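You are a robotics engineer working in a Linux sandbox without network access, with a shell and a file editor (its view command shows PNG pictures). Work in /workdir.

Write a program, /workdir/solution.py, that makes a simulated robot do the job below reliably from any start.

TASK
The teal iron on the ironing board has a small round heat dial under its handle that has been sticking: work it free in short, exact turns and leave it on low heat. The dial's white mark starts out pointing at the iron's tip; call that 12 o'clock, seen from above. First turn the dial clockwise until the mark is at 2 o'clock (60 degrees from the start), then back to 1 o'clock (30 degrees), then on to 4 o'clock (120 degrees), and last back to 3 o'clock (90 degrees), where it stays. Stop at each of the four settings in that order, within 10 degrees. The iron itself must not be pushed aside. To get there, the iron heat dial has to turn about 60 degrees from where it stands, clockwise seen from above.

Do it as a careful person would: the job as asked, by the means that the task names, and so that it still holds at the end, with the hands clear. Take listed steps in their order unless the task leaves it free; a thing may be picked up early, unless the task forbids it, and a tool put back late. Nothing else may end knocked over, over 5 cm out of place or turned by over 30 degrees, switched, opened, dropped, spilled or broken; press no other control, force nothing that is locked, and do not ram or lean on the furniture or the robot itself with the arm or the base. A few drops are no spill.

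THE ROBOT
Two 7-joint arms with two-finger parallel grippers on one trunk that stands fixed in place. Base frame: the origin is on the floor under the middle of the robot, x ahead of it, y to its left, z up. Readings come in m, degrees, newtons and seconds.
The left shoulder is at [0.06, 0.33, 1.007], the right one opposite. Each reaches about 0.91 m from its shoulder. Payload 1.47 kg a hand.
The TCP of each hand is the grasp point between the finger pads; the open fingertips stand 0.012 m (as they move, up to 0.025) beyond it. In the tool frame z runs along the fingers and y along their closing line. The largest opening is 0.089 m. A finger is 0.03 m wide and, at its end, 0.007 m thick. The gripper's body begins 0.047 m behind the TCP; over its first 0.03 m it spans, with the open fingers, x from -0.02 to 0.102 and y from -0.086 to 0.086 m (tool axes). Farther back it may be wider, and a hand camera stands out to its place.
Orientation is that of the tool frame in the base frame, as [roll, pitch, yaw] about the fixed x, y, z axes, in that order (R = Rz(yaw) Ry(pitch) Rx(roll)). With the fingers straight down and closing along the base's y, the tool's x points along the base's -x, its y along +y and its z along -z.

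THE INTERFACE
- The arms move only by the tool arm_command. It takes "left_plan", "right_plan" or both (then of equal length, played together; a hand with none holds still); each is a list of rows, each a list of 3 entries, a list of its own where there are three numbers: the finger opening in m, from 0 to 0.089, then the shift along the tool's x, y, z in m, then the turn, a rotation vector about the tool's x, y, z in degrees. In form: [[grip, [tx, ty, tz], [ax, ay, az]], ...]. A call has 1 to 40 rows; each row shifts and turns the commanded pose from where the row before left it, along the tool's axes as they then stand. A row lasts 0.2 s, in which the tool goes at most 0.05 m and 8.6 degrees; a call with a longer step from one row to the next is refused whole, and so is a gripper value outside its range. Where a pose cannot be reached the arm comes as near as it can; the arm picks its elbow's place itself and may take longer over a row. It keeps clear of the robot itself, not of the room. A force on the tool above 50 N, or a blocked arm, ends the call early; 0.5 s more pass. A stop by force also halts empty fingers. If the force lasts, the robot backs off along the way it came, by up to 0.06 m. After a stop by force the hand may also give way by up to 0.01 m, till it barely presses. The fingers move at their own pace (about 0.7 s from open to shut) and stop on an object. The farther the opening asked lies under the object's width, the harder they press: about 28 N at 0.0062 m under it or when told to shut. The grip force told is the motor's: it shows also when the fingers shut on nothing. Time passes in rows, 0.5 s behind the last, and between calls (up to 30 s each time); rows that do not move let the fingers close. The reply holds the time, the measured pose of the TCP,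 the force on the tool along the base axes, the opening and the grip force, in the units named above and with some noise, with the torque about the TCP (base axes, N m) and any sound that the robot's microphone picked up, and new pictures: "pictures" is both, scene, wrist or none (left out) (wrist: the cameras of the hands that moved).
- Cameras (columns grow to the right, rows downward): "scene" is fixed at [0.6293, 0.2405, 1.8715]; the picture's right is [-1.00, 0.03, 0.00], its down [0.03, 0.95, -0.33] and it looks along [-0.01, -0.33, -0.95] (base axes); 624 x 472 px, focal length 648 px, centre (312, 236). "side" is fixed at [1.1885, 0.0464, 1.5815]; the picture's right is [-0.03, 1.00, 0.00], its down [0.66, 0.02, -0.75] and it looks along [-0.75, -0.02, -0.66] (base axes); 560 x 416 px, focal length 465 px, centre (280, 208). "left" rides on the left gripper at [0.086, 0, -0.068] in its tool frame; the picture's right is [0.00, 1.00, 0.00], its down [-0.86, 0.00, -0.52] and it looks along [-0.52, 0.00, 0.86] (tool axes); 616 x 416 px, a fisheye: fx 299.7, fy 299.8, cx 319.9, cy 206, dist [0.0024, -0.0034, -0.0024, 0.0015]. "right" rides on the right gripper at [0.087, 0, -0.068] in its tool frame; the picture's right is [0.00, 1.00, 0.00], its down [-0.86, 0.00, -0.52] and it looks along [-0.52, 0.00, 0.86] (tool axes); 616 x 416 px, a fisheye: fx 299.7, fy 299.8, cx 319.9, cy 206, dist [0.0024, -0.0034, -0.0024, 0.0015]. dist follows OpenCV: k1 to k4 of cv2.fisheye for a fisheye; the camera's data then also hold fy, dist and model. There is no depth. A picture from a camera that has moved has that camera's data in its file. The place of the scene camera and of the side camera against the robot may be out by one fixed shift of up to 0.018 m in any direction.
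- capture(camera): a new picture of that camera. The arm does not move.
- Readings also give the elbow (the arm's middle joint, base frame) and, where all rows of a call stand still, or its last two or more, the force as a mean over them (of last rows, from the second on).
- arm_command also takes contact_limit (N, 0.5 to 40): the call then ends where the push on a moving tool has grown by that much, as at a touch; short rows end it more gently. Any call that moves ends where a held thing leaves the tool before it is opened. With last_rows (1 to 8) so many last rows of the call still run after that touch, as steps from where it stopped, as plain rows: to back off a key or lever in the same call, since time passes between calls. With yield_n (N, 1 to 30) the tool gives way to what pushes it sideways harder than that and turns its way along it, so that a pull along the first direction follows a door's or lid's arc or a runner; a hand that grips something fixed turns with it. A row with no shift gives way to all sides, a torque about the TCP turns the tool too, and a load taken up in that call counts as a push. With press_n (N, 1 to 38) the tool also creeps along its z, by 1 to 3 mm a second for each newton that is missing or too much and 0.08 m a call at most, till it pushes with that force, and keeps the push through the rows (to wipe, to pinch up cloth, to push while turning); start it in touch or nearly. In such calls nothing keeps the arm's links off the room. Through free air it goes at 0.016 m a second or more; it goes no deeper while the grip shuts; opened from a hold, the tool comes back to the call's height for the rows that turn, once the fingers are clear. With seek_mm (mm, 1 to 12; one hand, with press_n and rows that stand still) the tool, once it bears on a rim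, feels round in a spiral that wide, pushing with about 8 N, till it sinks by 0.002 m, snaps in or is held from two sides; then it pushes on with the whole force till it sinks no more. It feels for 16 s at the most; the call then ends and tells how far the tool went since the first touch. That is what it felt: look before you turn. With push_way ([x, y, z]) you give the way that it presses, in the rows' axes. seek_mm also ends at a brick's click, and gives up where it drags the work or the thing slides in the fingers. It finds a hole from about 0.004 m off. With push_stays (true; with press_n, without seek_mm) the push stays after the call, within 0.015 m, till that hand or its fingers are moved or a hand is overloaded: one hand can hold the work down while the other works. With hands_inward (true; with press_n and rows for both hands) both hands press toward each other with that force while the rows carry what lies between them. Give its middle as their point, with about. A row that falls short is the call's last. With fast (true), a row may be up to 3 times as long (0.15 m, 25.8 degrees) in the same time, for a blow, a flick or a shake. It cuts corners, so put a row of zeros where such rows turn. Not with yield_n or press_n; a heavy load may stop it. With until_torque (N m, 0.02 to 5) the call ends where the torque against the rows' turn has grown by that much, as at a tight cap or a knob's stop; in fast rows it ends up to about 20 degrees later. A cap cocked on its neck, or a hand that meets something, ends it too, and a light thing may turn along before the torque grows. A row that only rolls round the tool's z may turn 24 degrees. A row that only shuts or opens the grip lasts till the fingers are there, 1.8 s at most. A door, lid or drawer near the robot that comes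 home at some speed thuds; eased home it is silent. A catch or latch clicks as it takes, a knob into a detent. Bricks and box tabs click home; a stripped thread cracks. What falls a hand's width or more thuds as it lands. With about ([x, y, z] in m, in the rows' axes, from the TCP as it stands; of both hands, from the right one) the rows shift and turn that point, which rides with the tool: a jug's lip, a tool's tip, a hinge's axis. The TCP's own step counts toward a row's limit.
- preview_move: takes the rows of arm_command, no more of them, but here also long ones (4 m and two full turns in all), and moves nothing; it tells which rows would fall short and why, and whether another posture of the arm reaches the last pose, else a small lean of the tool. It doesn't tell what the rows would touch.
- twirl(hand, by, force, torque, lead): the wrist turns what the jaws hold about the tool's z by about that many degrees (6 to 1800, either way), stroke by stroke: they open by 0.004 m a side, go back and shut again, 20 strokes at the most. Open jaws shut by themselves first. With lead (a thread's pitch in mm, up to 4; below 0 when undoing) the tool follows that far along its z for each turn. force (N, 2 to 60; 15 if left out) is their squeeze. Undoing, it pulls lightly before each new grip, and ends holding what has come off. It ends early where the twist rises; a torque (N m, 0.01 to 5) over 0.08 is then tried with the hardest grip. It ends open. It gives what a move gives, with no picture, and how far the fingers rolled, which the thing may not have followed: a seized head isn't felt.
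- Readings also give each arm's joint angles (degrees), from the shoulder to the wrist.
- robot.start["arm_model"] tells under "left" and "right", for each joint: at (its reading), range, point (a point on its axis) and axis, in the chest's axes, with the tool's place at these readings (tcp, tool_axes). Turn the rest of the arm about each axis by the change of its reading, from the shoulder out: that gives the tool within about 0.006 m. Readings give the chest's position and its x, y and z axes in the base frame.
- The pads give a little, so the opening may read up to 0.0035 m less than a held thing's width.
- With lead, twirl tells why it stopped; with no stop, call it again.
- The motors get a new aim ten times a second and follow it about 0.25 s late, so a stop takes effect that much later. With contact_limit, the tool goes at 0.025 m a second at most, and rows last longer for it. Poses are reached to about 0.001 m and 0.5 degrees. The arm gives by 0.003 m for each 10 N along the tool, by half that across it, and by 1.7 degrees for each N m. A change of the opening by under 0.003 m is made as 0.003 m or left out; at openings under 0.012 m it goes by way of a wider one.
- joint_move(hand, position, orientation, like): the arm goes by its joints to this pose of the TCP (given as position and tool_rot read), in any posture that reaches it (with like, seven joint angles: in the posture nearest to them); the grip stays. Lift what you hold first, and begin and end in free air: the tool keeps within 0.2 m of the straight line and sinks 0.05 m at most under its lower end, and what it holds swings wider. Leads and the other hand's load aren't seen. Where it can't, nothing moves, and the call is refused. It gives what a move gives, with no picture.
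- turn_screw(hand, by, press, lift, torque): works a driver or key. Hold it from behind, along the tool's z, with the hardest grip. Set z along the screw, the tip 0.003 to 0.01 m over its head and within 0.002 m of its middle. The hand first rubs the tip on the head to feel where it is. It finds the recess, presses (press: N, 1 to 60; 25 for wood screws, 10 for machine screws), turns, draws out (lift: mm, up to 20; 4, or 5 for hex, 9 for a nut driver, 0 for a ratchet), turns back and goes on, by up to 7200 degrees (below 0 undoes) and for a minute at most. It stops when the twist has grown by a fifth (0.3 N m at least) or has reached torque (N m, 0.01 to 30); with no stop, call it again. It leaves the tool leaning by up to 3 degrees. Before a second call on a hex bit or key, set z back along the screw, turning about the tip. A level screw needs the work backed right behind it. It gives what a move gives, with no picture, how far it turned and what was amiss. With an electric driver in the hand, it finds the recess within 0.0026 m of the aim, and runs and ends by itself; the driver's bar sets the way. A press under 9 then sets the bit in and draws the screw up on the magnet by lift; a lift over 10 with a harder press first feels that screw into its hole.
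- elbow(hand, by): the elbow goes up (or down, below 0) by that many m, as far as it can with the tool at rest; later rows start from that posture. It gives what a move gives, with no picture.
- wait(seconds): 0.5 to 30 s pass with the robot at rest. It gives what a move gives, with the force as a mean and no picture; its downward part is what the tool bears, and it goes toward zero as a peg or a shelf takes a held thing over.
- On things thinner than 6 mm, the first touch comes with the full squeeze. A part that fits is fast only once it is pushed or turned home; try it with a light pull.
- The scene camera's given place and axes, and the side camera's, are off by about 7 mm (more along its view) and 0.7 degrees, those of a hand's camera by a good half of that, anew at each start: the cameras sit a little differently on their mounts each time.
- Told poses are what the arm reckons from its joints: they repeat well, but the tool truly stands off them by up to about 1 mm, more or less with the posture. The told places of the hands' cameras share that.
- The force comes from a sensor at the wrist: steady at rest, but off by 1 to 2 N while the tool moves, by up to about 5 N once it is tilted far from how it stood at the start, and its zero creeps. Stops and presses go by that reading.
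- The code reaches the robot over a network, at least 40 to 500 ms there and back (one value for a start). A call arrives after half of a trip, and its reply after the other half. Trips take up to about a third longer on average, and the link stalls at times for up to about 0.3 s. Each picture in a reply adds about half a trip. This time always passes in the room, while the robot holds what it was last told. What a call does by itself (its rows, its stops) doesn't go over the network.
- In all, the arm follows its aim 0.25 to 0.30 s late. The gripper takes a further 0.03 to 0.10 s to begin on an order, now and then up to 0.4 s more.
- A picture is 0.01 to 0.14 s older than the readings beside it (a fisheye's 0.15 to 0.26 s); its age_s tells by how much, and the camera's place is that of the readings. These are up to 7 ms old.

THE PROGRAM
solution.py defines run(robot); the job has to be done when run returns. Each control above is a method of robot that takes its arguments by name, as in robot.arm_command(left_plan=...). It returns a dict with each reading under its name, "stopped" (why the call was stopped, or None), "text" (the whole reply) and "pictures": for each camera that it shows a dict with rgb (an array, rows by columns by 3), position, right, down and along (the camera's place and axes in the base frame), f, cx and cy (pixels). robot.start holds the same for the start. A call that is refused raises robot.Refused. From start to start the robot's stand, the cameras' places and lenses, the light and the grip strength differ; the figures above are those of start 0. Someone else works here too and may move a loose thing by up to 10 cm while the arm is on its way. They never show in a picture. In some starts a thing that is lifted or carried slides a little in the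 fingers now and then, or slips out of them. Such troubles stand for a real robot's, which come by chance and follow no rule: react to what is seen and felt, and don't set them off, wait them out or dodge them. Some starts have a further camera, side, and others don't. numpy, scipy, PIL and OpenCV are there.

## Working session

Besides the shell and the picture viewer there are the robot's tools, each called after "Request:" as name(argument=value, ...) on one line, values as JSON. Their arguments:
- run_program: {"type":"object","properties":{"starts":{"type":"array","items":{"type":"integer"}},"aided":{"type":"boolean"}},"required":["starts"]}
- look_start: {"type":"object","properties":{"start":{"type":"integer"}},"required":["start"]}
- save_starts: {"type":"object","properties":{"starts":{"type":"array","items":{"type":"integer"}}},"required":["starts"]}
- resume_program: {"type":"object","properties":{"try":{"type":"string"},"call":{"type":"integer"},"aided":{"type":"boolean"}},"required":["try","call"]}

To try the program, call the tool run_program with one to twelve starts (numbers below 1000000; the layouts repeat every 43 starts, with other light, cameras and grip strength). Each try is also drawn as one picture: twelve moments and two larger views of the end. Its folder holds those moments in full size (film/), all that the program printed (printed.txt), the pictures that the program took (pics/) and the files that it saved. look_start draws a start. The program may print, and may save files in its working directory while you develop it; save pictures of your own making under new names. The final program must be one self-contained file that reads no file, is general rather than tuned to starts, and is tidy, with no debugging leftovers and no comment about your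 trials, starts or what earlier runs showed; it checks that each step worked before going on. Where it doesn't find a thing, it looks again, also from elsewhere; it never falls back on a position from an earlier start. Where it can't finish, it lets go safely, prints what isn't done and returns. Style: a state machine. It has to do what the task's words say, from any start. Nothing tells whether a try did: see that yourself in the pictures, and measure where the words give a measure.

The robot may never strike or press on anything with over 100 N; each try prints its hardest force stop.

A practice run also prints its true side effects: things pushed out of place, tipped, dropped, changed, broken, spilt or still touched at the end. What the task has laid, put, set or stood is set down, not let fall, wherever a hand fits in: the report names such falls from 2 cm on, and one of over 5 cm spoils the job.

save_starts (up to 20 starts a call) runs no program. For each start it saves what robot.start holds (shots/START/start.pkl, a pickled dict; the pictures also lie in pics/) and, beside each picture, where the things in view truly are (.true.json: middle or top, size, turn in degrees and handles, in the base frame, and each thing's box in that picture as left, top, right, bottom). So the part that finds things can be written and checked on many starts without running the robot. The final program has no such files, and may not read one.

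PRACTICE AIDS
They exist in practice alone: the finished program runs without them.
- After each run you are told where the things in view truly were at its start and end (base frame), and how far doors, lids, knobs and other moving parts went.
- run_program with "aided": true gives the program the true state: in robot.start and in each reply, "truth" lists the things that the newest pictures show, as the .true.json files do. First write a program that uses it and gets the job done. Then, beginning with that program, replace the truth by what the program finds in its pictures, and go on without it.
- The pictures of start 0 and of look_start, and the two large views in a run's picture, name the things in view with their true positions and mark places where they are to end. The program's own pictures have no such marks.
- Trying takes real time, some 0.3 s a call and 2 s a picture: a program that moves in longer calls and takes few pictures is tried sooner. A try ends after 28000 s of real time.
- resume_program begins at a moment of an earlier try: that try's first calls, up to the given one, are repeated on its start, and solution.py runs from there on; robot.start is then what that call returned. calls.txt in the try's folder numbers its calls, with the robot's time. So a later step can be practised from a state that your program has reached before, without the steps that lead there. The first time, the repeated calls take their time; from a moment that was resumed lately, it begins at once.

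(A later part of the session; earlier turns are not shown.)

View /workdir/runs/023_start202/film.png

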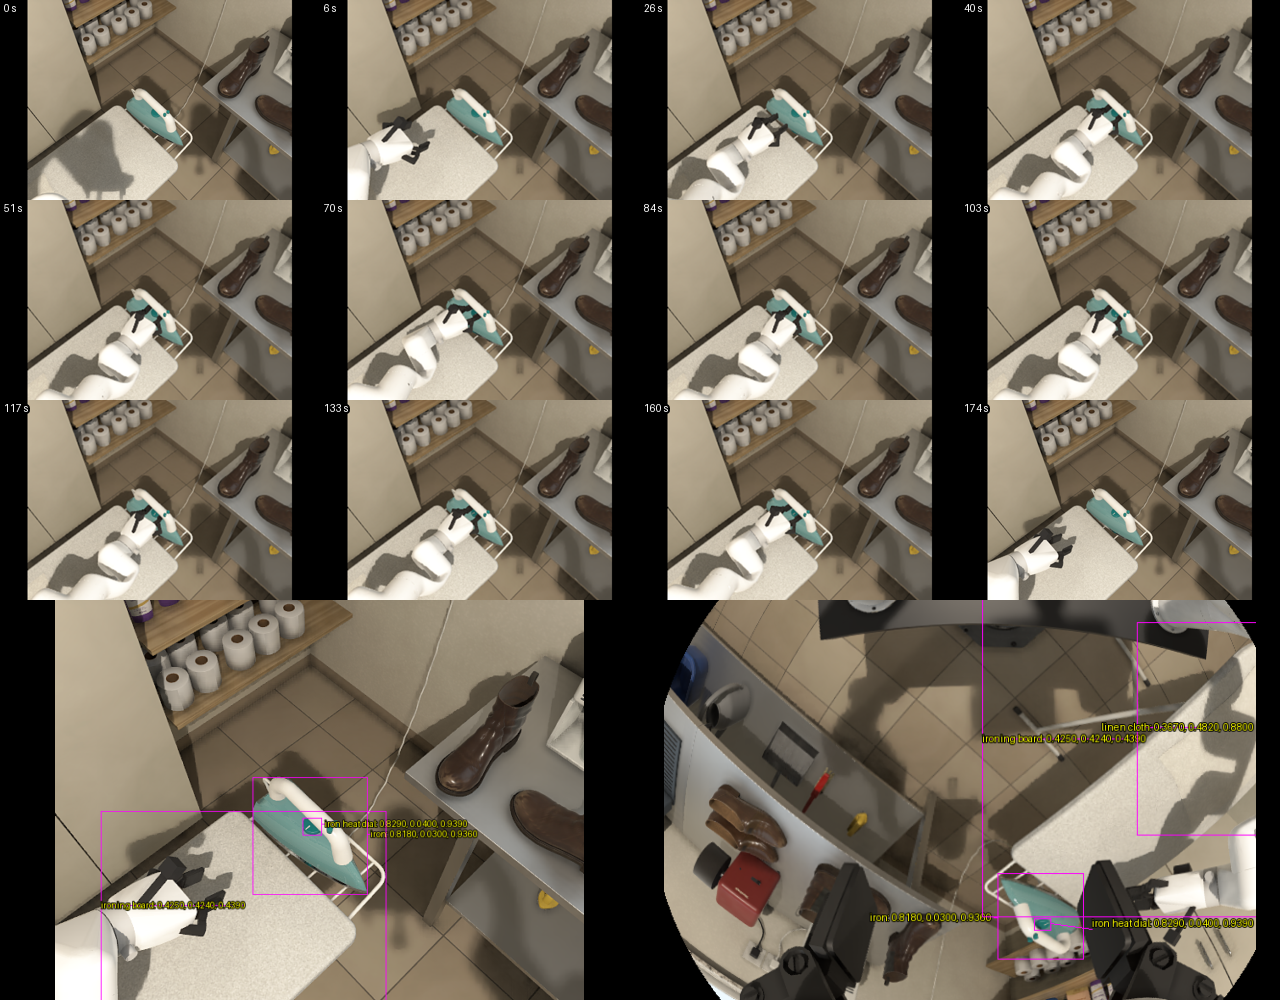

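```bash
cd /workdir && ls runs/023_start202 runs/023_start202/pics | head -60; cat runs/023_start202/calls.txt | cut -c1-160 | head -90
```

```text
runs/023_start202:
calls.txt
film
film.png
pics
printed.txt
solution.py

runs/023_start202/pics:
000_left.json
000_left.png
000_right.json
000_right.png
000_scene.json
000_scene.png
000_side.json
000_side.png
001_scene.json
001_scene.png
002_right.json
002_right.png
003_left.json
003_left.png
004_side.json
004_side.png
007_left.json
007_left.png
011_left.json
011_left.png
013_left.json
013_left.png
014_left.json
014_left.png
017_left.json
017_left.png
020_left.json
020_left.png
022_left.json
022_left.png
027_left.json
027_left.png
034_left.json
034_left.png
041_left.json
041_left.png
048_left.json
048_left.png
056_left.json
056_left.png
064_left.json
064_left.png
071_left.json
071_left.png
078_left.json
078_left.png
084_left.json
084_left.png
092_left.json
092_left.png
100_left.json
1 0.2 s capture
2 0.7 s capture
3 1.2 s capture
4 1.7 s capture
5 5.7 s joint_move
6 6.0 s capture
7 9.9 s arm_command
8 11.4 s arm_command
9 11.7 s capture
10 13.8 s arm_command
11 14.1 s capture
12 14.9 s capture
13 21.3 s arm_command
14 21.6 s capture
15 26.3 s arm_command
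16 26.6 s capture
17 29.6 s arm_command
18 30.0 s capture
19 33.4 s arm_command
20 35.7 s arm_command
21 37.2 s arm_command
22 37.5 s capture
23 39.9 s arm_command
24 41.6 s arm_command
25 45.2 s arm_command
26 46.9 s arm_command
27 47.2 s capture
28 50.7 s arm_command
29 52.6 s arm_command
30 58.2 s arm_command
31 60.3 s arm_command
32 60.6 s capture
33 64.5 s arm_command
34 66.1 s arm_command
35 69.5 s arm_command
36 71.3 s arm_command
37 71.7 s capture
38 74.8 s wait
39 77.1 s arm_command
40 78.8 s arm_command
41 84.3 s arm_command
42 86.0 s arm_command
43 86.3 s capture
44 89.5 s wait
45 92.0 s arm_command
46 93.9 s arm_command
47 97.5 s arm_command
48 99.2 s arm_command
49 99.5 s capture
50 103.1 s arm_command
51 105.4 s arm_command
52 110.8 s arm_command
53 112.5 s arm_command
54 112.8 s capture
55 116.7 s arm_command
56 119.0 s arm_command
57 124.5 s arm_command
58 126.1 s arm_command
59 126.5 s capture
60 129.9 s arm_command
61 132.6 s arm_command
62 136.2 s arm_command
63 137.9 s arm_command
64 138.2 s capture
65 141.3 s wait
66 143.5 s arm_command
67 145.8 s arm_command
68 151.3 s arm_command
69 153.0 s arm_command
70 153.3 s capture
71 156.5 s wait
72 158.8 s arm_command
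73 160.3 s arm_command
74 164.6 s arm_command
75 173.0 s arm_command
76 173.3 s capture
```

Request:
run_program(starts=[1337,4021,9876,15053,27182,31415,58203,77777,123456,404040,650321,999983])

```text
start 1337: the program ran to its end; ended at 177 s after 76 calls; force stops 0; side effects: none; picture: runs/024_start1337/film.png
truly, at the start (base frame, m): iron heat dial middle [0.758, 0.112, 0.939], turned to 0.0 degrees (shut 0.0, open 270.0); iron middle [0.748, 0.101, 0.936], turned 45.0 degrees
truly, at the end (base frame, m): iron heat dial middle [0.758, 0.111, 0.939], turned to 90.0 degrees (shut 0.0, open 270.0); iron middle [0.747, 0.101, 0.936], turned 45.0 degrees; ironing board middle [0.354, 0.495, 0.439], turned 135.0 degrees; linen cloth middle [0.297, 0.553, 0.88], its own corners [[0.321, 0.316, 0.88], [0.524, 0.515, 0.88], [0.273, 0.778, 0.88], [0.071, 0.579, 0.88]], 100% lying open
truly, parts that move: iron heat dial turns from 0 (shut) to 270 (open) degrees: 0 at the start, 0 to 117.6 on the way, 90 at the end
Stopped on 60 degrees: the mark reads 59.2.
Stopped on 30 degrees: the mark reads 28.7.
Stopped on 120 degrees: the mark reads 117.9.
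Stopped on 90 degrees: the mark reads 89.6.
Done: the mark reads 91.1 degrees, and the iron is in its place.

start 4021: the program ran to its end; ended at 166 s after 76 calls; force stops 0; side effects: none; picture: runs/024_start4021/film.png
truly, at the start (base frame, m): iron heat dial middle [0.758, 0.112, 0.939], turned to 0.0 degrees (shut 0.0, open 270.0); iron middle [0.748, 0.101, 0.936], turned 45.0 degrees
truly, at the end (base frame, m): iron heat dial middle [0.758, 0.111, 0.939], turned to 90.1 degrees (shut 0.0, open 270.0); iron middle [0.748, 0.101, 0.936], turned 45.0 degrees; ironing board middle [0.354, 0.495, 0.439], turned 135.0 degrees; linen cloth middle [0.297, 0.553, 0.88], its own corners [[0.321, 0.316, 0.88], [0.524, 0.515, 0.88], [0.273, 0.778, 0.88], [0.071, 0.579, 0.88]], 100% lying open
truly, parts that move: iron heat dial turns from 0 (shut) to 270 (open) degrees: 0 at the start, 0 to 118.9 on the way, 90.1 at the end
Stopped on 60 degrees: the mark reads 59.3.
Stopped on 30 degrees: the mark reads 29.3.
Stopped on 120 degrees: the mark reads 119.1.
Stopped on 90 degrees: the mark reads 89.5.
Done: the mark reads 92.2 degrees, and the iron is in its place.

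start 9876: the program ran to its end; ended at 173 s after 76 calls; force stops 0; side effects: none; picture: runs/024_start9876/film.png
truly, at the start (base frame, m): iron heat dial middle [0.793, 0.076, 0.939], turned to 0.0 degrees (shut 0.0, open 270.0); iron middle [0.783, 0.066, 0.936], turned 45.0 degrees
truly, at the end (base frame, m): iron heat dial middle [0.793, 0.076, 0.939], turned to 90.2 degrees (shut 0.0, open 270.0); iron middle [0.783, 0.065, 0.936], turned 45.0 degrees; ironing board middle [0.389, 0.459, 0.439], turned 135.0 degrees; linen cloth middle [0.332, 0.517, 0.88], its own corners [[0.357, 0.281, 0.88], [0.559, 0.48, 0.88], [0.308, 0.743, 0.88], [0.106, 0.544, 0.88]], 100% lying open
truly, parts that move: iron heat dial turns from 0 (shut) to 270 (open) degrees: 0 at the start, 0 to 118.5 on the way, 90.2 at the end
Stopped on 60 degrees: the mark reads 59.5.
Stopped on 30 degrees: the mark reads 29.4.
Stopped on 120 degrees: the mark reads 118.4.
Stopped on 90 degrees: the mark reads 90.1.
Done: the mark reads 92.2 degrees, and the iron is in its place.

start 15053: the program ran to its end; ended at 178 s after 76 calls; force stops 0; side effects: none; picture: runs/024_start15053/film.png
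truly, at the start (base frame, m): iron heat dial middle [0.829, 0.041, 0.939], turned to 0.0 degrees (shut 0.0, open 270.0); iron middle [0.818, 0.03, 0.936], turned 45.0 degrees
truly, at the end (base frame, m): iron heat dial middle [0.829, 0.041, 0.939], turned to 90.1 degrees (shut 0.0, open 270.0); iron middle [0.818, 0.03, 0.936], turned 45.0 degrees; ironing board middle [0.425, 0.424, 0.439], turned 135.0 degrees; linen cloth middle [0.367, 0.482, 0.88], its own corners [[0.392, 0.245, 0.88], [0.594, 0.444, 0.88], [0.344, 0.707, 0.88], [0.142, 0.509, 0.88]], 100% lying open
truly, parts that move: iron heat dial turns from 0 (shut) to 270 (open) degrees: 0 at the start, 0 to 119.5 on the way, 90.1 at the end
Stopped on 60 degrees: the mark reads 59.8.
Stopped on 30 degrees: the mark reads 29.7.
Stopped on 120 degrees: the mark reads 119.7.
Stopped on 90 degrees: the mark reads 89.8.
Done: the mark reads 92.2 degrees, and the iron is in its place.

start 27182: the program ran to its end; ended at 149 s after 76 calls; force stops 0; side effects: none; picture: runs/024_start27182/film.png
truly, at the start (base frame, m): iron heat dial middle [0.829, 0.041, 0.939], turned to 0.0 degrees (shut 0.0, open 270.0); iron middle [0.818, 0.03, 0.936], turned 45.0 degrees
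truly, at the end (base frame, m): iron heat dial middle [0.829, 0.04, 0.939], turned to 89.7 degrees (shut 0.0, open 270.0); iron middle [0.818, 0.03, 0.936], turned 45.0 degrees; ironing board middle [0.425, 0.424, 0.439], turned 135.0 degrees; linen cloth middle [0.367, 0.482, 0.88], its own corners [[0.392, 0.245, 0.88], [0.594, 0.444, 0.88], [0.344, 0.707, 0.88], [0.142, 0.509, 0.88]], 100% lying open
truly, parts that move: iron heat dial turns from 0 (shut) to 270 (open) degrees: 0 at the start, 0 to 119.7 on the way, 89.7 at the end
Stopped on 60 degrees: the mark reads 59.8.
Stopped on 30 degrees: the mark reads 29.6.
Stopped on 120 degrees: the mark reads 120.0.
Stopped on 90 degrees: the mark reads 89.4.
Done: the mark reads 91.6 degrees, and the iron is in its place.

start 31415: the program ran to its end; ended at 158 s after 76 calls; force stops 0; side effects: none; picture: runs/024_start31415/film.png
truly, at the start (base frame, m): iron heat dial middle [0.758, 0.112, 0.939], turned to 0.0 degrees (shut 0.0, open 270.0); iron middle [0.748, 0.101, 0.936], turned 45.0 degrees
truly, at the end (base frame, m): iron heat dial middle [0.758, 0.112, 0.939], turned to 90.6 degrees (shut 0.0, open 270.0); iron middle [0.748, 0.101, 0.936], turned 45.0 degrees; ironing board middle [0.354, 0.495, 0.439], turned 135.0 degrees; linen cloth middle [0.297, 0.553, 0.88], its own corners [[0.321, 0.316, 0.88], [0.524, 0.515, 0.88], [0.273, 0.778, 0.88], [0.071, 0.579, 0.88]], 100% lying open
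truly, parts that move: iron heat dial turns from 0 (shut) to 270 (open) degrees: 0 at the start, 0 to 118.3 on the way, 90.6 at the end
Stopped on 60 degrees: the mark reads 59.7.
Stopped on 30 degrees: the mark reads 27.7.
Stopped on 120 degrees: the mark reads 118.4.
Stopped on 90 degrees: the mark reads 90.3.
Done: the mark reads 92.3 degrees, and the iron is in its place.

start 58203: the program ran to its end; ended at 170 s after 76 calls; force stops 0; side effects: none; picture: runs/024_start58203/film.png
truly, at the start (base frame, m): iron heat dial middle [0.829, 0.041, 0.939], turned to 0.0 degrees (shut 0.0, open 270.0); iron middle [0.818, 0.03, 0.936], turned 45.0 degrees
truly, at the end (base frame, m): iron heat dial middle [0.828, 0.04, 0.939], turned to 89.6 degrees (shut 0.0, open 270.0); iron middle [0.818, 0.03, 0.936], turned 45.0 degrees; ironing board middle [0.425, 0.424, 0.439], turned 135.0 degrees; linen cloth middle [0.367, 0.482, 0.88], its own corners [[0.392, 0.245, 0.88], [0.594, 0.444, 0.88], [0.344, 0.707, 0.88], [0.142, 0.509, 0.88]], 100% lying open
truly, parts that move: iron heat dial turns from 0 (shut) to 270 (open) degrees: 0 at the start, 0 to 119.4 on the way, 89.6 at the end
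Stopped on 60 degrees: the mark reads 59.9.
Stopped on 30 degrees: the mark reads 30.4.
Stopped on 120 degrees: the mark reads 119.9.
Stopped on 90 degrees: the mark reads 89.7.
Done: the mark reads 91.1 degrees, and the iron is in its place.

start 77777: the program ran to its end; ended at 154 s after 76 calls; force stops 0; side effects: none; picture: runs/024_start77777/film.png
truly, at the start (base frame, m): iron heat dial middle [0.758, 0.112, 0.939], turned to 0.0 degrees (shut 0.0, open 270.0); iron middle [0.748, 0.101, 0.936], turned 45.0 degrees
truly, at the end (base frame, m): iron heat dial middle [0.758, 0.111, 0.939], turned to 89.9 degrees (shut 0.0, open 270.0); iron middle [0.747, 0.1, 0.936], turned 45.0 degrees; ironing board middle [0.354, 0.495, 0.439], turned 135.0 degrees; linen cloth middle [0.297, 0.553, 0.88], its own corners [[0.321, 0.316, 0.88], [0.524, 0.515, 0.88], [0.273, 0.778, 0.88], [0.071, 0.579, 0.88]], 100% lying open
truly, parts that move: iron heat dial turns from 0 (shut) to 270 (open) degrees: 0 at the start, 0 to 118.6 on the way, 89.9 at the end
Stopped on 60 degrees: the mark reads 60.1.
Stopped on 30 degrees: the mark reads 28.9.
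Stopped on 120 degrees: the mark reads 118.8.
Stopped on 90 degrees: the mark reads 90.1.
Done: the mark reads 90.7 degrees, and the iron is in its place.

start 123456: the program ran to its end; ended at 176 s after 76 calls; force stops 0; side effects: none; picture: runs/024_start123456/film.png
truly, at the start (base frame, m): iron heat dial middle [0.829, 0.041, 0.939], turned to 0.0 degrees (shut 0.0, open 270.0); iron middle [0.818, 0.03, 0.936], turned 45.0 degrees; linen cloth middle [0.367, 0.482, 0.88], its own corners [[0.392, 0.245, 0.88], [0.594, 0.444, 0.88], [0.344, 0.707, 0.88], [0.142, 0.509, 0.88]], 100% lying open
truly, at the end (base frame, m): iron heat dial middle [0.828, 0.04, 0.939], turned to 89.7 degrees (shut 0.0, open 270.0); iron middle [0.818, 0.03, 0.936], turned 45.0 degrees; ironing board middle [0.425, 0.424, 0.439], turned 135.0 degrees; linen cloth middle [0.367, 0.482, 0.88], its own corners [[0.392, 0.245, 0.88], [0.594, 0.444, 0.88], [0.344, 0.707, 0.88], [0.142, 0.509, 0.88]], 100% lying open
truly, parts that move: iron heat dial turns from 0 (shut) to 270 (open) degrees: 0 at the start, 0 to 119 on the way, 89.7 at the end
Stopped on 60 degrees: the mark reads 60.3.
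Stopped on 30 degrees: the mark reads 29.0.
Stopped on 120 degrees: the mark reads 119.1.
Stopped on 90 degrees: the mark reads 89.4.
Done: the mark reads 89.9 degrees, and the iron is in its place.

start 404040: the program ran to its end; ended at 155 s after 76 calls; force stops 0; side effects: none; picture: runs/024_start404040/film.png
truly, at the start (base frame, m): iron heat dial middle [0.829, 0.041, 0.939], turned to 0.0 degrees (shut 0.0, open 270.0); iron middle [0.818, 0.03, 0.936], turned 45.0 degrees
truly, at the end (base frame, m): iron heat dial middle [0.828, 0.04, 0.939], turned to 90.4 degrees (shut 0.0, open 270.0); iron middle [0.818, 0.03, 0.936], turned 45.0 degrees; ironing board middle [0.425, 0.424, 0.439], turned 135.0 degrees; linen cloth middle [0.367, 0.482, 0.88], its own corners [[0.392, 0.245, 0.88], [0.594, 0.444, 0.88], [0.344, 0.707, 0.88], [0.142, 0.509, 0.88]], 100% lying open
truly, parts that move: iron heat dial turns from 0 (shut) to 270 (open) degrees: 0 at the start, 0 to 120 on the way, 90.4 at the end
Stopped on 60 degrees: the mark reads 59.5.
Stopped on 30 degrees: the mark reads 28.9.
Stopped on 120 degrees: the mark reads 119.7.
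Stopped on 90 degrees: the mark reads 89.4.
Done: the mark reads 92.4 degrees, and the iron is in its place.

start 650321: the program ran to its end; ended at 162 s after 76 calls; force stops 0; side effects: none; picture: runs/024_start650321/film.png
truly, at the start (base frame, m): iron heat dial middle [0.793, 0.076, 0.939], turned to 0.0 degrees (shut 0.0, open 270.0); iron middle [0.783, 0.066, 0.936], turned 45.0 degrees
truly, at the end (base frame, m): iron heat dial middle [0.793, 0.076, 0.939], turned to 90.0 degrees (shut 0.0, open 270.0); iron middle [0.783, 0.065, 0.936], turned 45.0 degrees; ironing board middle [0.389, 0.459, 0.439], turned 135.0 degrees; linen cloth middle [0.332, 0.517, 0.88], its own corners [[0.357, 0.281, 0.88], [0.559, 0.48, 0.88], [0.308, 0.743, 0.88], [0.106, 0.544, 0.88]], 100% lying open
truly, parts that move: iron heat dial turns from 0 (shut) to 270 (open) degrees: 0 at the start, 0 to 118.2 on the way, 90 at the end
Stopped on 60 degrees: the mark reads 59.8.
Stopped on 30 degrees: the mark reads 29.0.
Stopped on 120 degrees: the mark reads 118.5.
Stopped on 90 degrees: the mark reads 89.5.
Done: the mark reads 91.8 degrees, and the iron is in its place.

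start 999983: the program ran to its end; ended at 151 s after 76 calls; force stops 0; side effects: none; picture: runs/024_start999983/film.png
truly, at the start (base frame, m): iron heat dial middle [0.829, 0.041, 0.939], turned to 0.0 degrees (shut 0.0, open 270.0); iron middle [0.818, 0.03, 0.936], turned 45.0 degrees
truly, at the end (base frame, m): iron heat dial middle [0.828, 0.04, 0.939], turned to 89.4 degrees (shut 0.0, open 270.0); iron middle [0.818, 0.029, 0.936], turned 45.0 degrees; ironing board middle [0.425, 0.424, 0.439], turned 135.0 degrees; linen cloth middle [0.367, 0.482, 0.88], its own corners [[0.392, 0.245, 0.88], [0.594, 0.444, 0.88], [0.344, 0.707, 0.88], [0.142, 0.509, 0.88]], 100% lying open
truly, parts that move: iron heat dial turns from 0 (shut) to 270 (open) degrees: 0 at the start, 0 to 119.3 on the way, 89.4 at the end
Stopped on 60 degrees: the mark reads 59.4.
Stopped on 30 degrees: the mark reads 28.2.
Stopped on 120 degrees: the mark reads 120.0.
Stopped on 90 degrees: the mark reads 88.3.
Done: the mark reads 90.5 degrees, and the iron is in its place.
```

```bash
cd /workdir && for d in runs/023_* runs/024_*; do [ -f $d/pics/000_side.png ] || echo "no side: $d"; done; python - <<'E'
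import glob
from PIL import Image
fs=sorted(glob.glob('runs/024_start999983/pics/*_left.png'))
print(len(fs), fs)
sel=fs[-11:]
W,H=308,208
im=Image.new('RGB',(W*4,H*3))
for i,f in enumerate(sel):
    p=Image.open(f).convert('RGB')
    p=p.crop((166,90,474,298))
    im.paste(p,((i%4)*W,(i//4)*H))
im.save('check_999983.png')
E
```

```text
20 ['runs/024_start999983/pics/000_left.png', 'runs/024_start999983/pics/003_left.png', 'runs/024_start999983/pics/006_left.png', 'runs/024_start999983/pics/010_left.png', 'runs/024_start999983/pics/012_left.png', 'runs/024_start999983/pics/013_left.png', 'runs/024_start999983/pics/016_left.png', 'runs/024_start999983/pics/018_left.png', 'runs/024_start999983/pics/021_left.png', 'runs/024_start999983/pics/026_left.png', 'runs/024_start999983/pics/032_left.png', 'runs/024_start999983/pics/039_left.png', 'runs/024_start999983/pics/045_left.png', 'runs/024_start999983/pics/053_left.png', 'runs/024_start999983/pics/061_left.png', 'runs/024_start999983/pics/068_left.png', 'runs/024_start999983/pics/075_left.png', 'runs/024_start999983/pics/081_left.png', 'runs/024_start999983/pics/089_left.png', 'runs/024_start999983/pics/097_left.png']
```

View /workdir/check_999983.png

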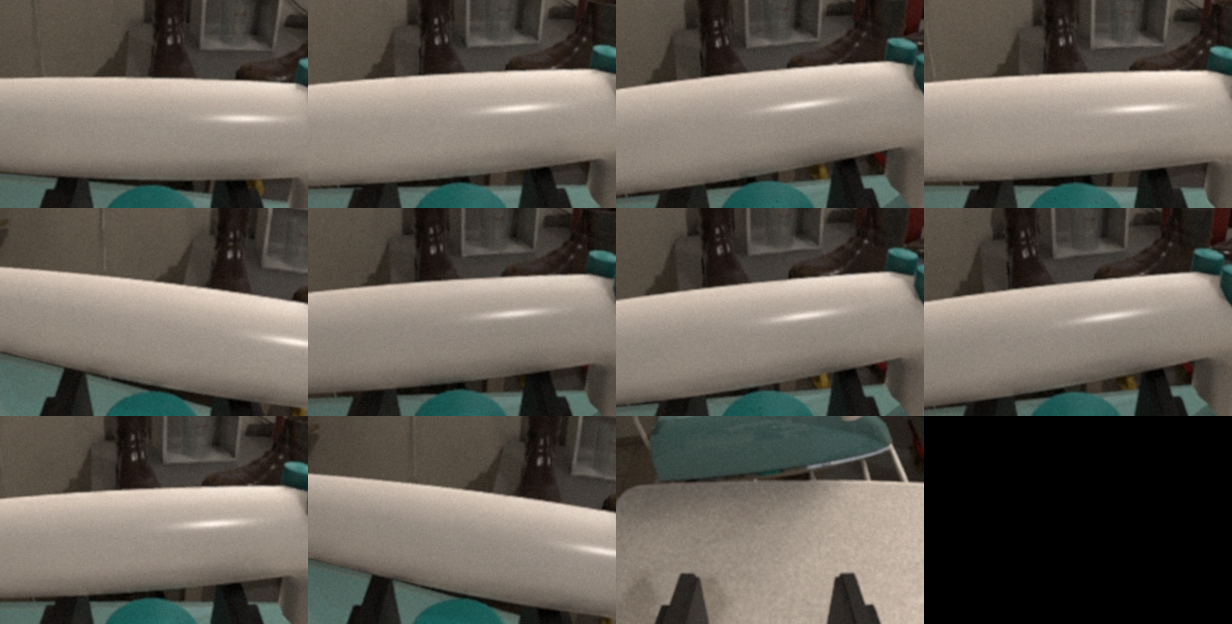

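```bash
cd /workdir && python - <<'E'
import glob
from PIL import Image
fs=sorted(glob.glob('runs/024_start999983/pics/*_left.png'))
sel=fs[-11:]
W,H=308,208
im=Image.new('RGB',(W*4,H*3))
for i,f in enumerate(sel):
    p=Image.open(f).convert('RGB')
    p=p.crop((166,208,474,416)) if i<10 else p.crop((166,0,474,208))
    im.paste(p,((i%4)*W,(i//4)*H))
im.save('check_999983b.png')
E
```

```text
(no output)
```

View /workdir/check_999983b.png

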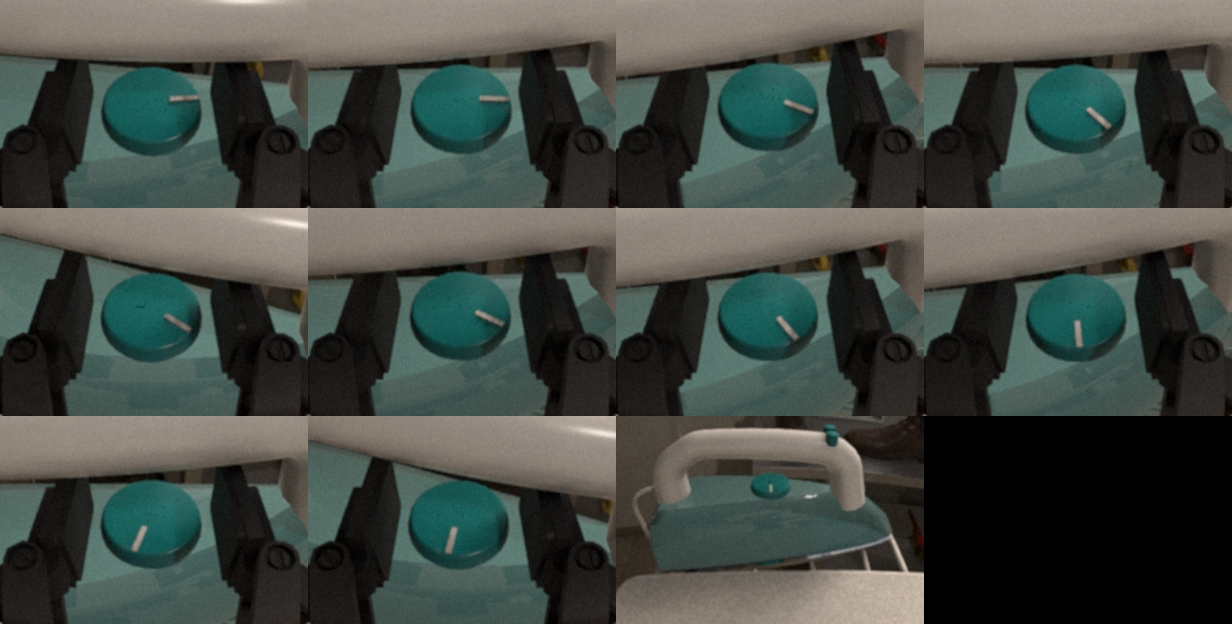

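Request:
run_program(starts=[300,301,302,303,2718,8192,43043,65537,271828,500009,777013,888888])

```text
start 300: the program ran to its end; ended at 177 s after 76 calls; force stops 0; side effects: none; picture: runs/025_start300/film.png
truly, at the start (base frame, m): iron heat dial middle [0.793, 0.076, 0.939], turned to 0.0 degrees (shut 0.0, open 270.0); iron middle [0.783, 0.066, 0.936], turned 45.0 degrees
truly, at the end (base frame, m): iron heat dial middle [0.793, 0.075, 0.939], turned to 90.0 degrees (shut 0.0, open 270.0); iron middle [0.782, 0.065, 0.936], turned 45.0 degrees; ironing board middle [0.389, 0.459, 0.439], turned 135.0 degrees; linen cloth middle [0.332, 0.517, 0.88], its own corners [[0.357, 0.281, 0.88], [0.559, 0.48, 0.88], [0.308, 0.743, 0.88], [0.106, 0.544, 0.88]], 100% lying open
truly, parts that move: iron heat dial turns from 0 (shut) to 270 (open) degrees: 0 at the start, 0 to 118.9 on the way, 90 at the end
Stopped on 60 degrees: the mark reads 60.0.
Stopped on 30 degrees: the mark reads 29.0.
Stopped on 120 degrees: the mark reads 119.3.
Stopped on 90 degrees: the mark reads 89.7.
Done: the mark reads 90.5 degrees, and the iron is in its place.

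start 301: the program ran to its end; ended at 153 s after 76 calls; force stops 0; side effects: none; picture: runs/025_start301/film.png
truly, at the start (base frame, m): iron heat dial middle [0.829, 0.041, 0.939], turned to 0.0 degrees (shut 0.0, open 270.0); iron middle [0.818, 0.03, 0.936], turned 45.0 degrees; linen cloth middle [0.367, 0.482, 0.88], its own corners [[0.392, 0.245, 0.88], [0.594, 0.444, 0.88], [0.344, 0.707, 0.88], [0.142, 0.509, 0.88]], 100% lying open
truly, at the end (base frame, m): iron heat dial middle [0.829, 0.04, 0.939], turned to 89.6 degrees (shut 0.0, open 270.0); iron middle [0.818, 0.03, 0.936], turned 45.0 degrees; ironing board middle [0.425, 0.424, 0.439], turned 135.0 degrees; linen cloth middle [0.367, 0.482, 0.88], its own corners [[0.392, 0.245, 0.88], [0.594, 0.444, 0.88], [0.344, 0.707, 0.88], [0.142, 0.509, 0.88]], 100% lying open
truly, parts that move: iron heat dial turns from 0 (shut) to 270 (open) degrees: 0 at the start, 0 to 119.6 on the way, 89.6 at the end
Stopped on 60 degrees: the mark reads 59.4.
Stopped on 30 degrees: the mark reads 29.6.
Stopped on 120 degrees: the mark reads 119.8.
Stopped on 90 degrees: the mark reads 89.3.
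Done: the mark reads 92.0 degrees, and the iron is in its place.

start 302: the program ran to its end; ended at 156 s after 76 calls; force stops 0; side effects: none; picture: runs/025_start302/film.png
truly, at the start (base frame, m): iron heat dial middle [0.758, 0.112, 0.939], turned to 0.0 degrees (shut 0.0, open 270.0); iron middle [0.748, 0.101, 0.936], turned 45.0 degrees
truly, at the end (base frame, m): iron heat dial middle [0.758, 0.111, 0.939], turned to 90.0 degrees (shut 0.0, open 270.0); iron middle [0.747, 0.101, 0.936], turned 45.0 degrees; ironing board middle [0.354, 0.495, 0.439], turned 135.0 degrees; linen cloth middle [0.297, 0.553, 0.88], its own corners [[0.321, 0.316, 0.88], [0.524, 0.515, 0.88], [0.273, 0.778, 0.88], [0.071, 0.579, 0.88]], 100% lying open
truly, parts that move: iron heat dial turns from 0 (shut) to 270 (open) degrees: 0 at the start, 0 to 119.2 on the way, 90 at the end
Stopped on 60 degrees: the mark reads 60.0.
Stopped on 30 degrees: the mark reads 28.7.
Stopped on 120 degrees: the mark reads 119.3.
Stopped on 90 degrees: the mark reads 89.6.
Done: the mark reads 90.7 degrees, and the iron is in its place.

start 303: the program ran to its end; ended at 160 s after 76 calls; force stops 0; side effects: none; picture: runs/025_start303/film.png
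truly, at the start (base frame, m): iron heat dial middle [0.793, 0.076, 0.939], turned to 0.0 degrees (shut 0.0, open 270.0); iron middle [0.783, 0.066, 0.936], turned 45.0 degrees
truly, at the end (base frame, m): iron heat dial middle [0.793, 0.076, 0.939], turned to 90.0 degrees (shut 0.0, open 270.0); iron middle [0.783, 0.065, 0.936], turned 45.0 degrees; ironing board middle [0.389, 0.459, 0.439], turned 135.0 degrees; linen cloth middle [0.332, 0.517, 0.88], its own corners [[0.357, 0.281, 0.88], [0.559, 0.48, 0.88], [0.308, 0.743, 0.88], [0.106, 0.544, 0.88]], 100% lying open
truly, parts that move: iron heat dial turns from 0 (shut) to 270 (open) degrees: 0 at the start, 0 to 119.3 on the way, 90 at the end
Stopped on 60 degrees: the mark reads 59.8.
Stopped on 30 degrees: the mark reads 29.3.
Stopped on 120 degrees: the mark reads 119.3.
Stopped on 90 degrees: the mark reads 89.7.
Done: the mark reads 91.2 degrees, and the iron is in its place.

start 2718: the program ran to its end; ended at 177 s after 76 calls; force stops 0; side effects: none; picture: runs/025_start2718/film.png
truly, at the start (base frame, m): iron heat dial middle [0.829, 0.041, 0.939], turned to 0.0 degrees (shut 0.0, open 270.0); iron middle [0.818, 0.03, 0.936], turned 45.0 degrees
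truly, at the end (base frame, m): iron heat dial middle [0.829, 0.041, 0.939], turned to 89.7 degrees (shut 0.0, open 270.0); iron middle [0.819, 0.03, 0.936], turned 45.0 degrees; ironing board middle [0.425, 0.424, 0.439], turned 135.0 degrees; linen cloth middle [0.367, 0.482, 0.88], its own corners [[0.392, 0.245, 0.88], [0.594, 0.444, 0.88], [0.344, 0.707, 0.88], [0.142, 0.509, 0.88]], 100% lying open
truly, parts that move: iron heat dial turns from 0 (shut) to 270 (open) degrees: 0 at the start, 0 to 119.5 on the way, 89.7 at the end
Stopped on 60 degrees: the mark reads 59.5.
Stopped on 30 degrees: the mark reads 28.6.
Stopped on 120 degrees: the mark reads 120.0.
Stopped on 90 degrees: the mark reads 89.6.
Done: the mark reads 90.8 degrees, and the iron is in its place.

start 8192: the program ran to its end; ended at 175 s after 76 calls; force stops 0; side effects: none; picture: runs/025_start8192/film.png
truly, at the start (base frame, m): iron heat dial middle [0.758, 0.112, 0.939], turned to 0.0 degrees (shut 0.0, open 270.0); iron middle [0.748, 0.101, 0.936], turned 45.0 degrees
truly, at the end (base frame, m): iron heat dial middle [0.758, 0.111, 0.939], turned to 90.1 degrees (shut 0.0, open 270.0); iron middle [0.747, 0.1, 0.936], turned 45.0 degrees; ironing board middle [0.354, 0.495, 0.439], turned 135.0 degrees; linen cloth middle [0.297, 0.553, 0.88], its own corners [[0.321, 0.316, 0.88], [0.524, 0.515, 0.88], [0.273, 0.778, 0.88], [0.071, 0.579, 0.88]], 100% lying open
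truly, parts that move: iron heat dial turns from 0 (shut) to 270 (open) degrees: 0 at the start, 0 to 119 on the way, 90.1 at the end
Stopped on 60 degrees: the mark reads 60.0.
Stopped on 30 degrees: the mark reads 30.0.
Stopped on 120 degrees: the mark reads 119.3.
Stopped on 90 degrees: the mark reads 89.8.
Done: the mark reads 90.7 degrees, and the iron is in its place.

start 43043: the program ran to its end; ended at 152 s after 76 calls; force stops 0; side effects: none; picture: runs/025_start43043/film.png
truly, at the start (base frame, m): iron heat dial middle [0.829, 0.041, 0.939], turned to 0.0 degrees (shut 0.0, open 270.0); iron middle [0.818, 0.03, 0.936], turned 45.0 degrees
truly, at the end (base frame, m): iron heat dial middle [0.829, 0.041, 0.939], turned to 90.0 degrees (shut 0.0, open 270.0); iron middle [0.818, 0.03, 0.936], turned 45.0 degrees; ironing board middle [0.425, 0.424, 0.439], turned 135.0 degrees; linen cloth middle [0.367, 0.482, 0.88], its own corners [[0.392, 0.245, 0.88], [0.594, 0.444, 0.88], [0.344, 0.707, 0.88], [0.142, 0.509, 0.88]], 100% lying open
truly, parts that move: iron heat dial turns from 0 (shut) to 270 (open) degrees: 0 at the start, 0 to 118.9 on the way, 90 at the end
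Stopped on 60 degrees: the mark reads 59.4.
Stopped on 30 degrees: the mark reads 29.2.
Stopped on 120 degrees: the mark reads 119.0.
Stopped on 90 degrees: the mark reads 89.3.
Done: the mark reads 90.8 degrees, and the iron is in its place.

start 65537: the program ran to its end; ended at 155 s after 76 calls; force stops 0; side effects: none; picture: runs/025_start65537/film.png
truly, at the start (base frame, m): iron heat dial middle [0.793, 0.076, 0.939], turned to 0.0 degrees (shut 0.0, open 270.0); iron middle [0.783, 0.066, 0.936], turned 45.0 degrees; linen cloth middle [0.332, 0.517, 0.88], its own corners [[0.357, 0.281, 0.88], [0.559, 0.48, 0.88], [0.308, 0.743, 0.88], [0.106, 0.544, 0.88]], 100% lying open
truly, at the end (base frame, m): iron heat dial middle [0.793, 0.075, 0.939], turned to 90.4 degrees (shut 0.0, open 270.0); iron middle [0.783, 0.065, 0.936], turned 45.0 degrees; ironing board middle [0.389, 0.459, 0.439], turned 135.0 degrees; linen cloth middle [0.332, 0.517, 0.88], its own corners [[0.357, 0.281, 0.88], [0.559, 0.48, 0.88], [0.308, 0.743, 0.88], [0.106, 0.544, 0.88]], 100% lying open
truly, parts that move: iron heat dial turns from 0 (shut) to 270 (open) degrees: 0 at the start, 0 to 118.4 on the way, 90.4 at the end
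Stopped on 60 degrees: the mark reads 59.4.
Stopped on 30 degrees: the mark reads 28.6.
Stopped on 120 degrees: the mark reads 118.4.
Stopped on 90 degrees: the mark reads 89.8.
Done: the mark reads 91.2 degrees, and the iron is in its place.

start 271828: the program ran to its end; ended at 150 s after 76 calls; force stops 0; side effects: none; picture: runs/025_start271828/film.png
truly, at the start (base frame, m): iron heat dial middle [0.758, 0.112, 0.939], turned to 0.0 degrees (shut 0.0, open 270.0); iron middle [0.748, 0.101, 0.936], turned 45.0 degrees
truly, at the end (base frame, m): iron heat dial middle [0.758, 0.111, 0.939], turned to 90.1 degrees (shut 0.0, open 270.0); iron middle [0.747, 0.1, 0.936], turned 45.0 degrees; ironing board middle [0.354, 0.495, 0.439], turned 135.0 degrees; linen cloth middle [0.297, 0.553, 0.88], its own corners [[0.321, 0.316, 0.88], [0.524, 0.515, 0.88], [0.273, 0.778, 0.88], [0.071, 0.579, 0.88]], 100% lying open
truly, parts that move: iron heat dial turns from 0 (shut) to 270 (open) degrees: 0 at the start, 0 to 118.4 on the way, 90.1 at the end
Stopped on 60 degrees: the mark reads 59.7.
Stopped on 30 degrees: the mark reads 28.7.
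Stopped on 120 degrees: the mark reads 118.8.
Stopped on 90 degrees: the mark reads 89.8.
Done: the mark reads 91.5 degrees, and the iron is in its place.

start 500009: the program ran to its end; ended at 155 s after 76 calls; force stops 0; side effects: none; picture: runs/025_start500009/film.png
truly, at the start (base frame, m): iron heat dial middle [0.793, 0.076, 0.939], turned to 0.0 degrees (shut 0.0, open 270.0); iron middle [0.783, 0.066, 0.936], turned 45.0 degrees; linen cloth middle [0.332, 0.517, 0.88], its own corners [[0.357, 0.281, 0.88], [0.559, 0.48, 0.88], [0.308, 0.743, 0.88], [0.106, 0.544, 0.88]], 100% lying open
truly, at the end (base frame, m): iron heat dial middle [0.793, 0.076, 0.939], turned to 89.9 degrees (shut 0.0, open 270.0); iron middle [0.783, 0.065, 0.936], turned 45.0 degrees; ironing board middle [0.389, 0.459, 0.439], turned 135.0 degrees; linen cloth middle [0.332, 0.517, 0.88], its own corners [[0.357, 0.281, 0.88], [0.559, 0.48, 0.88], [0.308, 0.743, 0.88], [0.106, 0.544, 0.88]], 100% lying open
truly, parts that move: iron heat dial turns from 0 (shut) to 270 (open) degrees: 0 at the start, 0 to 119 on the way, 89.9 at the end
Stopped on 60 degrees: the mark reads 59.9.
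Stopped on 30 degrees: the mark reads 29.3.
Stopped on 120 degrees: the mark reads 119.8.
Stopped on 90 degrees: the mark reads 89.8.
Done: the mark reads 91.0 degrees, and the iron is in its place.

start 777013: the program ran to its end; ended at 164 s after 76 calls; force stops 0; side effects: none; picture: runs/025_start777013/film.png
truly, at the start (base frame, m): iron heat dial middle [0.829, 0.041, 0.939], turned to 0.0 degrees (shut 0.0, open 270.0); iron middle [0.818, 0.03, 0.936], turned 45.0 degrees
truly, at the end (base frame, m): iron heat dial middle [0.828, 0.04, 0.939], turned to 89.6 degrees (shut 0.0, open 270.0); iron middle [0.818, 0.029, 0.936], turned 45.0 degrees; ironing board middle [0.425, 0.424, 0.439], turned 135.0 degrees; linen cloth middle [0.367, 0.482, 0.88], its own corners [[0.392, 0.245, 0.88], [0.594, 0.444, 0.88], [0.344, 0.707, 0.88], [0.142, 0.509, 0.88]], 100% lying open
truly, parts that move: iron heat dial turns from 0 (shut) to 270 (open) degrees: 0 at the start, 0 to 119.1 on the way, 89.6 at the end
Stopped on 60 degrees: the mark reads 60.0.
Stopped on 30 degrees: the mark reads 29.1.
Stopped on 120 degrees: the mark reads 119.7.
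Stopped on 90 degrees: the mark reads 89.7.
Done: the mark reads 90.3 degrees, and the iron is in its place.

start 888888: the program ran to its end; ended at 151 s after 76 calls; force stops 0; side effects: none; picture: runs/025_start888888/film.png
truly, at the start (base frame, m): iron heat dial middle [0.758, 0.112, 0.939], turned to 0.0 degrees (shut 0.0, open 270.0); iron middle [0.748, 0.101, 0.936], turned 45.0 degrees
truly, at the end (base frame, m): iron heat dial middle [0.758, 0.111, 0.939], turned to 89.9 degrees (shut 0.0, open 270.0); iron middle [0.747, 0.1, 0.936], turned 45.0 degrees; ironing board middle [0.354, 0.495, 0.439], turned 135.0 degrees; linen cloth middle [0.297, 0.553, 0.88], its own corners [[0.321, 0.316, 0.88], [0.524, 0.515, 0.88], [0.273, 0.778, 0.88], [0.071, 0.579, 0.88]], 100% lying open
truly, parts that move: iron heat dial turns from 0 (shut) to 270 (open) degrees: 0 at the start, 0 to 118.6 on the way, 89.9 at the end
Stopped on 60 degrees: the mark reads 60.1.
Stopped on 30 degrees: the mark reads 29.0.
Stopped on 120 degrees: the mark reads 118.8.
Stopped on 90 degrees: the mark reads 89.8.
Done: the mark reads 89.5 degrees, and the iron is in its place.
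```

```bash
cd /workdir && cmp final.py solution.py && echo "solution == final" && for d in runs/023_* runs/024_* runs/025_*; do cmp -s $d/solution.py solution.py || echo "differs: $d"; [ -f $d/pics/000_side.png ] || echo "no side: $d"; done; ls -d runs/023_* runs/024_* runs/025_* | wc -l; cat runs/02[345]_*/printed.txt | grep -v -E "^(Stopped on|Done:)" | head; python - <<'E'
import glob,re
w=0;n=0
for f in glob.glob('runs/02[345]_*/printed.txt'):
    s=re.findall(r'Stopped on (\d+) degrees: the mark reads ([\d.]+?)\.$',open(f).read(),re.M)
    assert [a for a,b in s]==['60','30','120','90'],f
    n+=1
    w=max(w,max(abs(float(a)-float(b)) for a,b in s))
print(n,'tries; worst stop error as read',round(w,1))
E
```

```text
solution == final
36
36 tries; worst stop error as read 2.4
```

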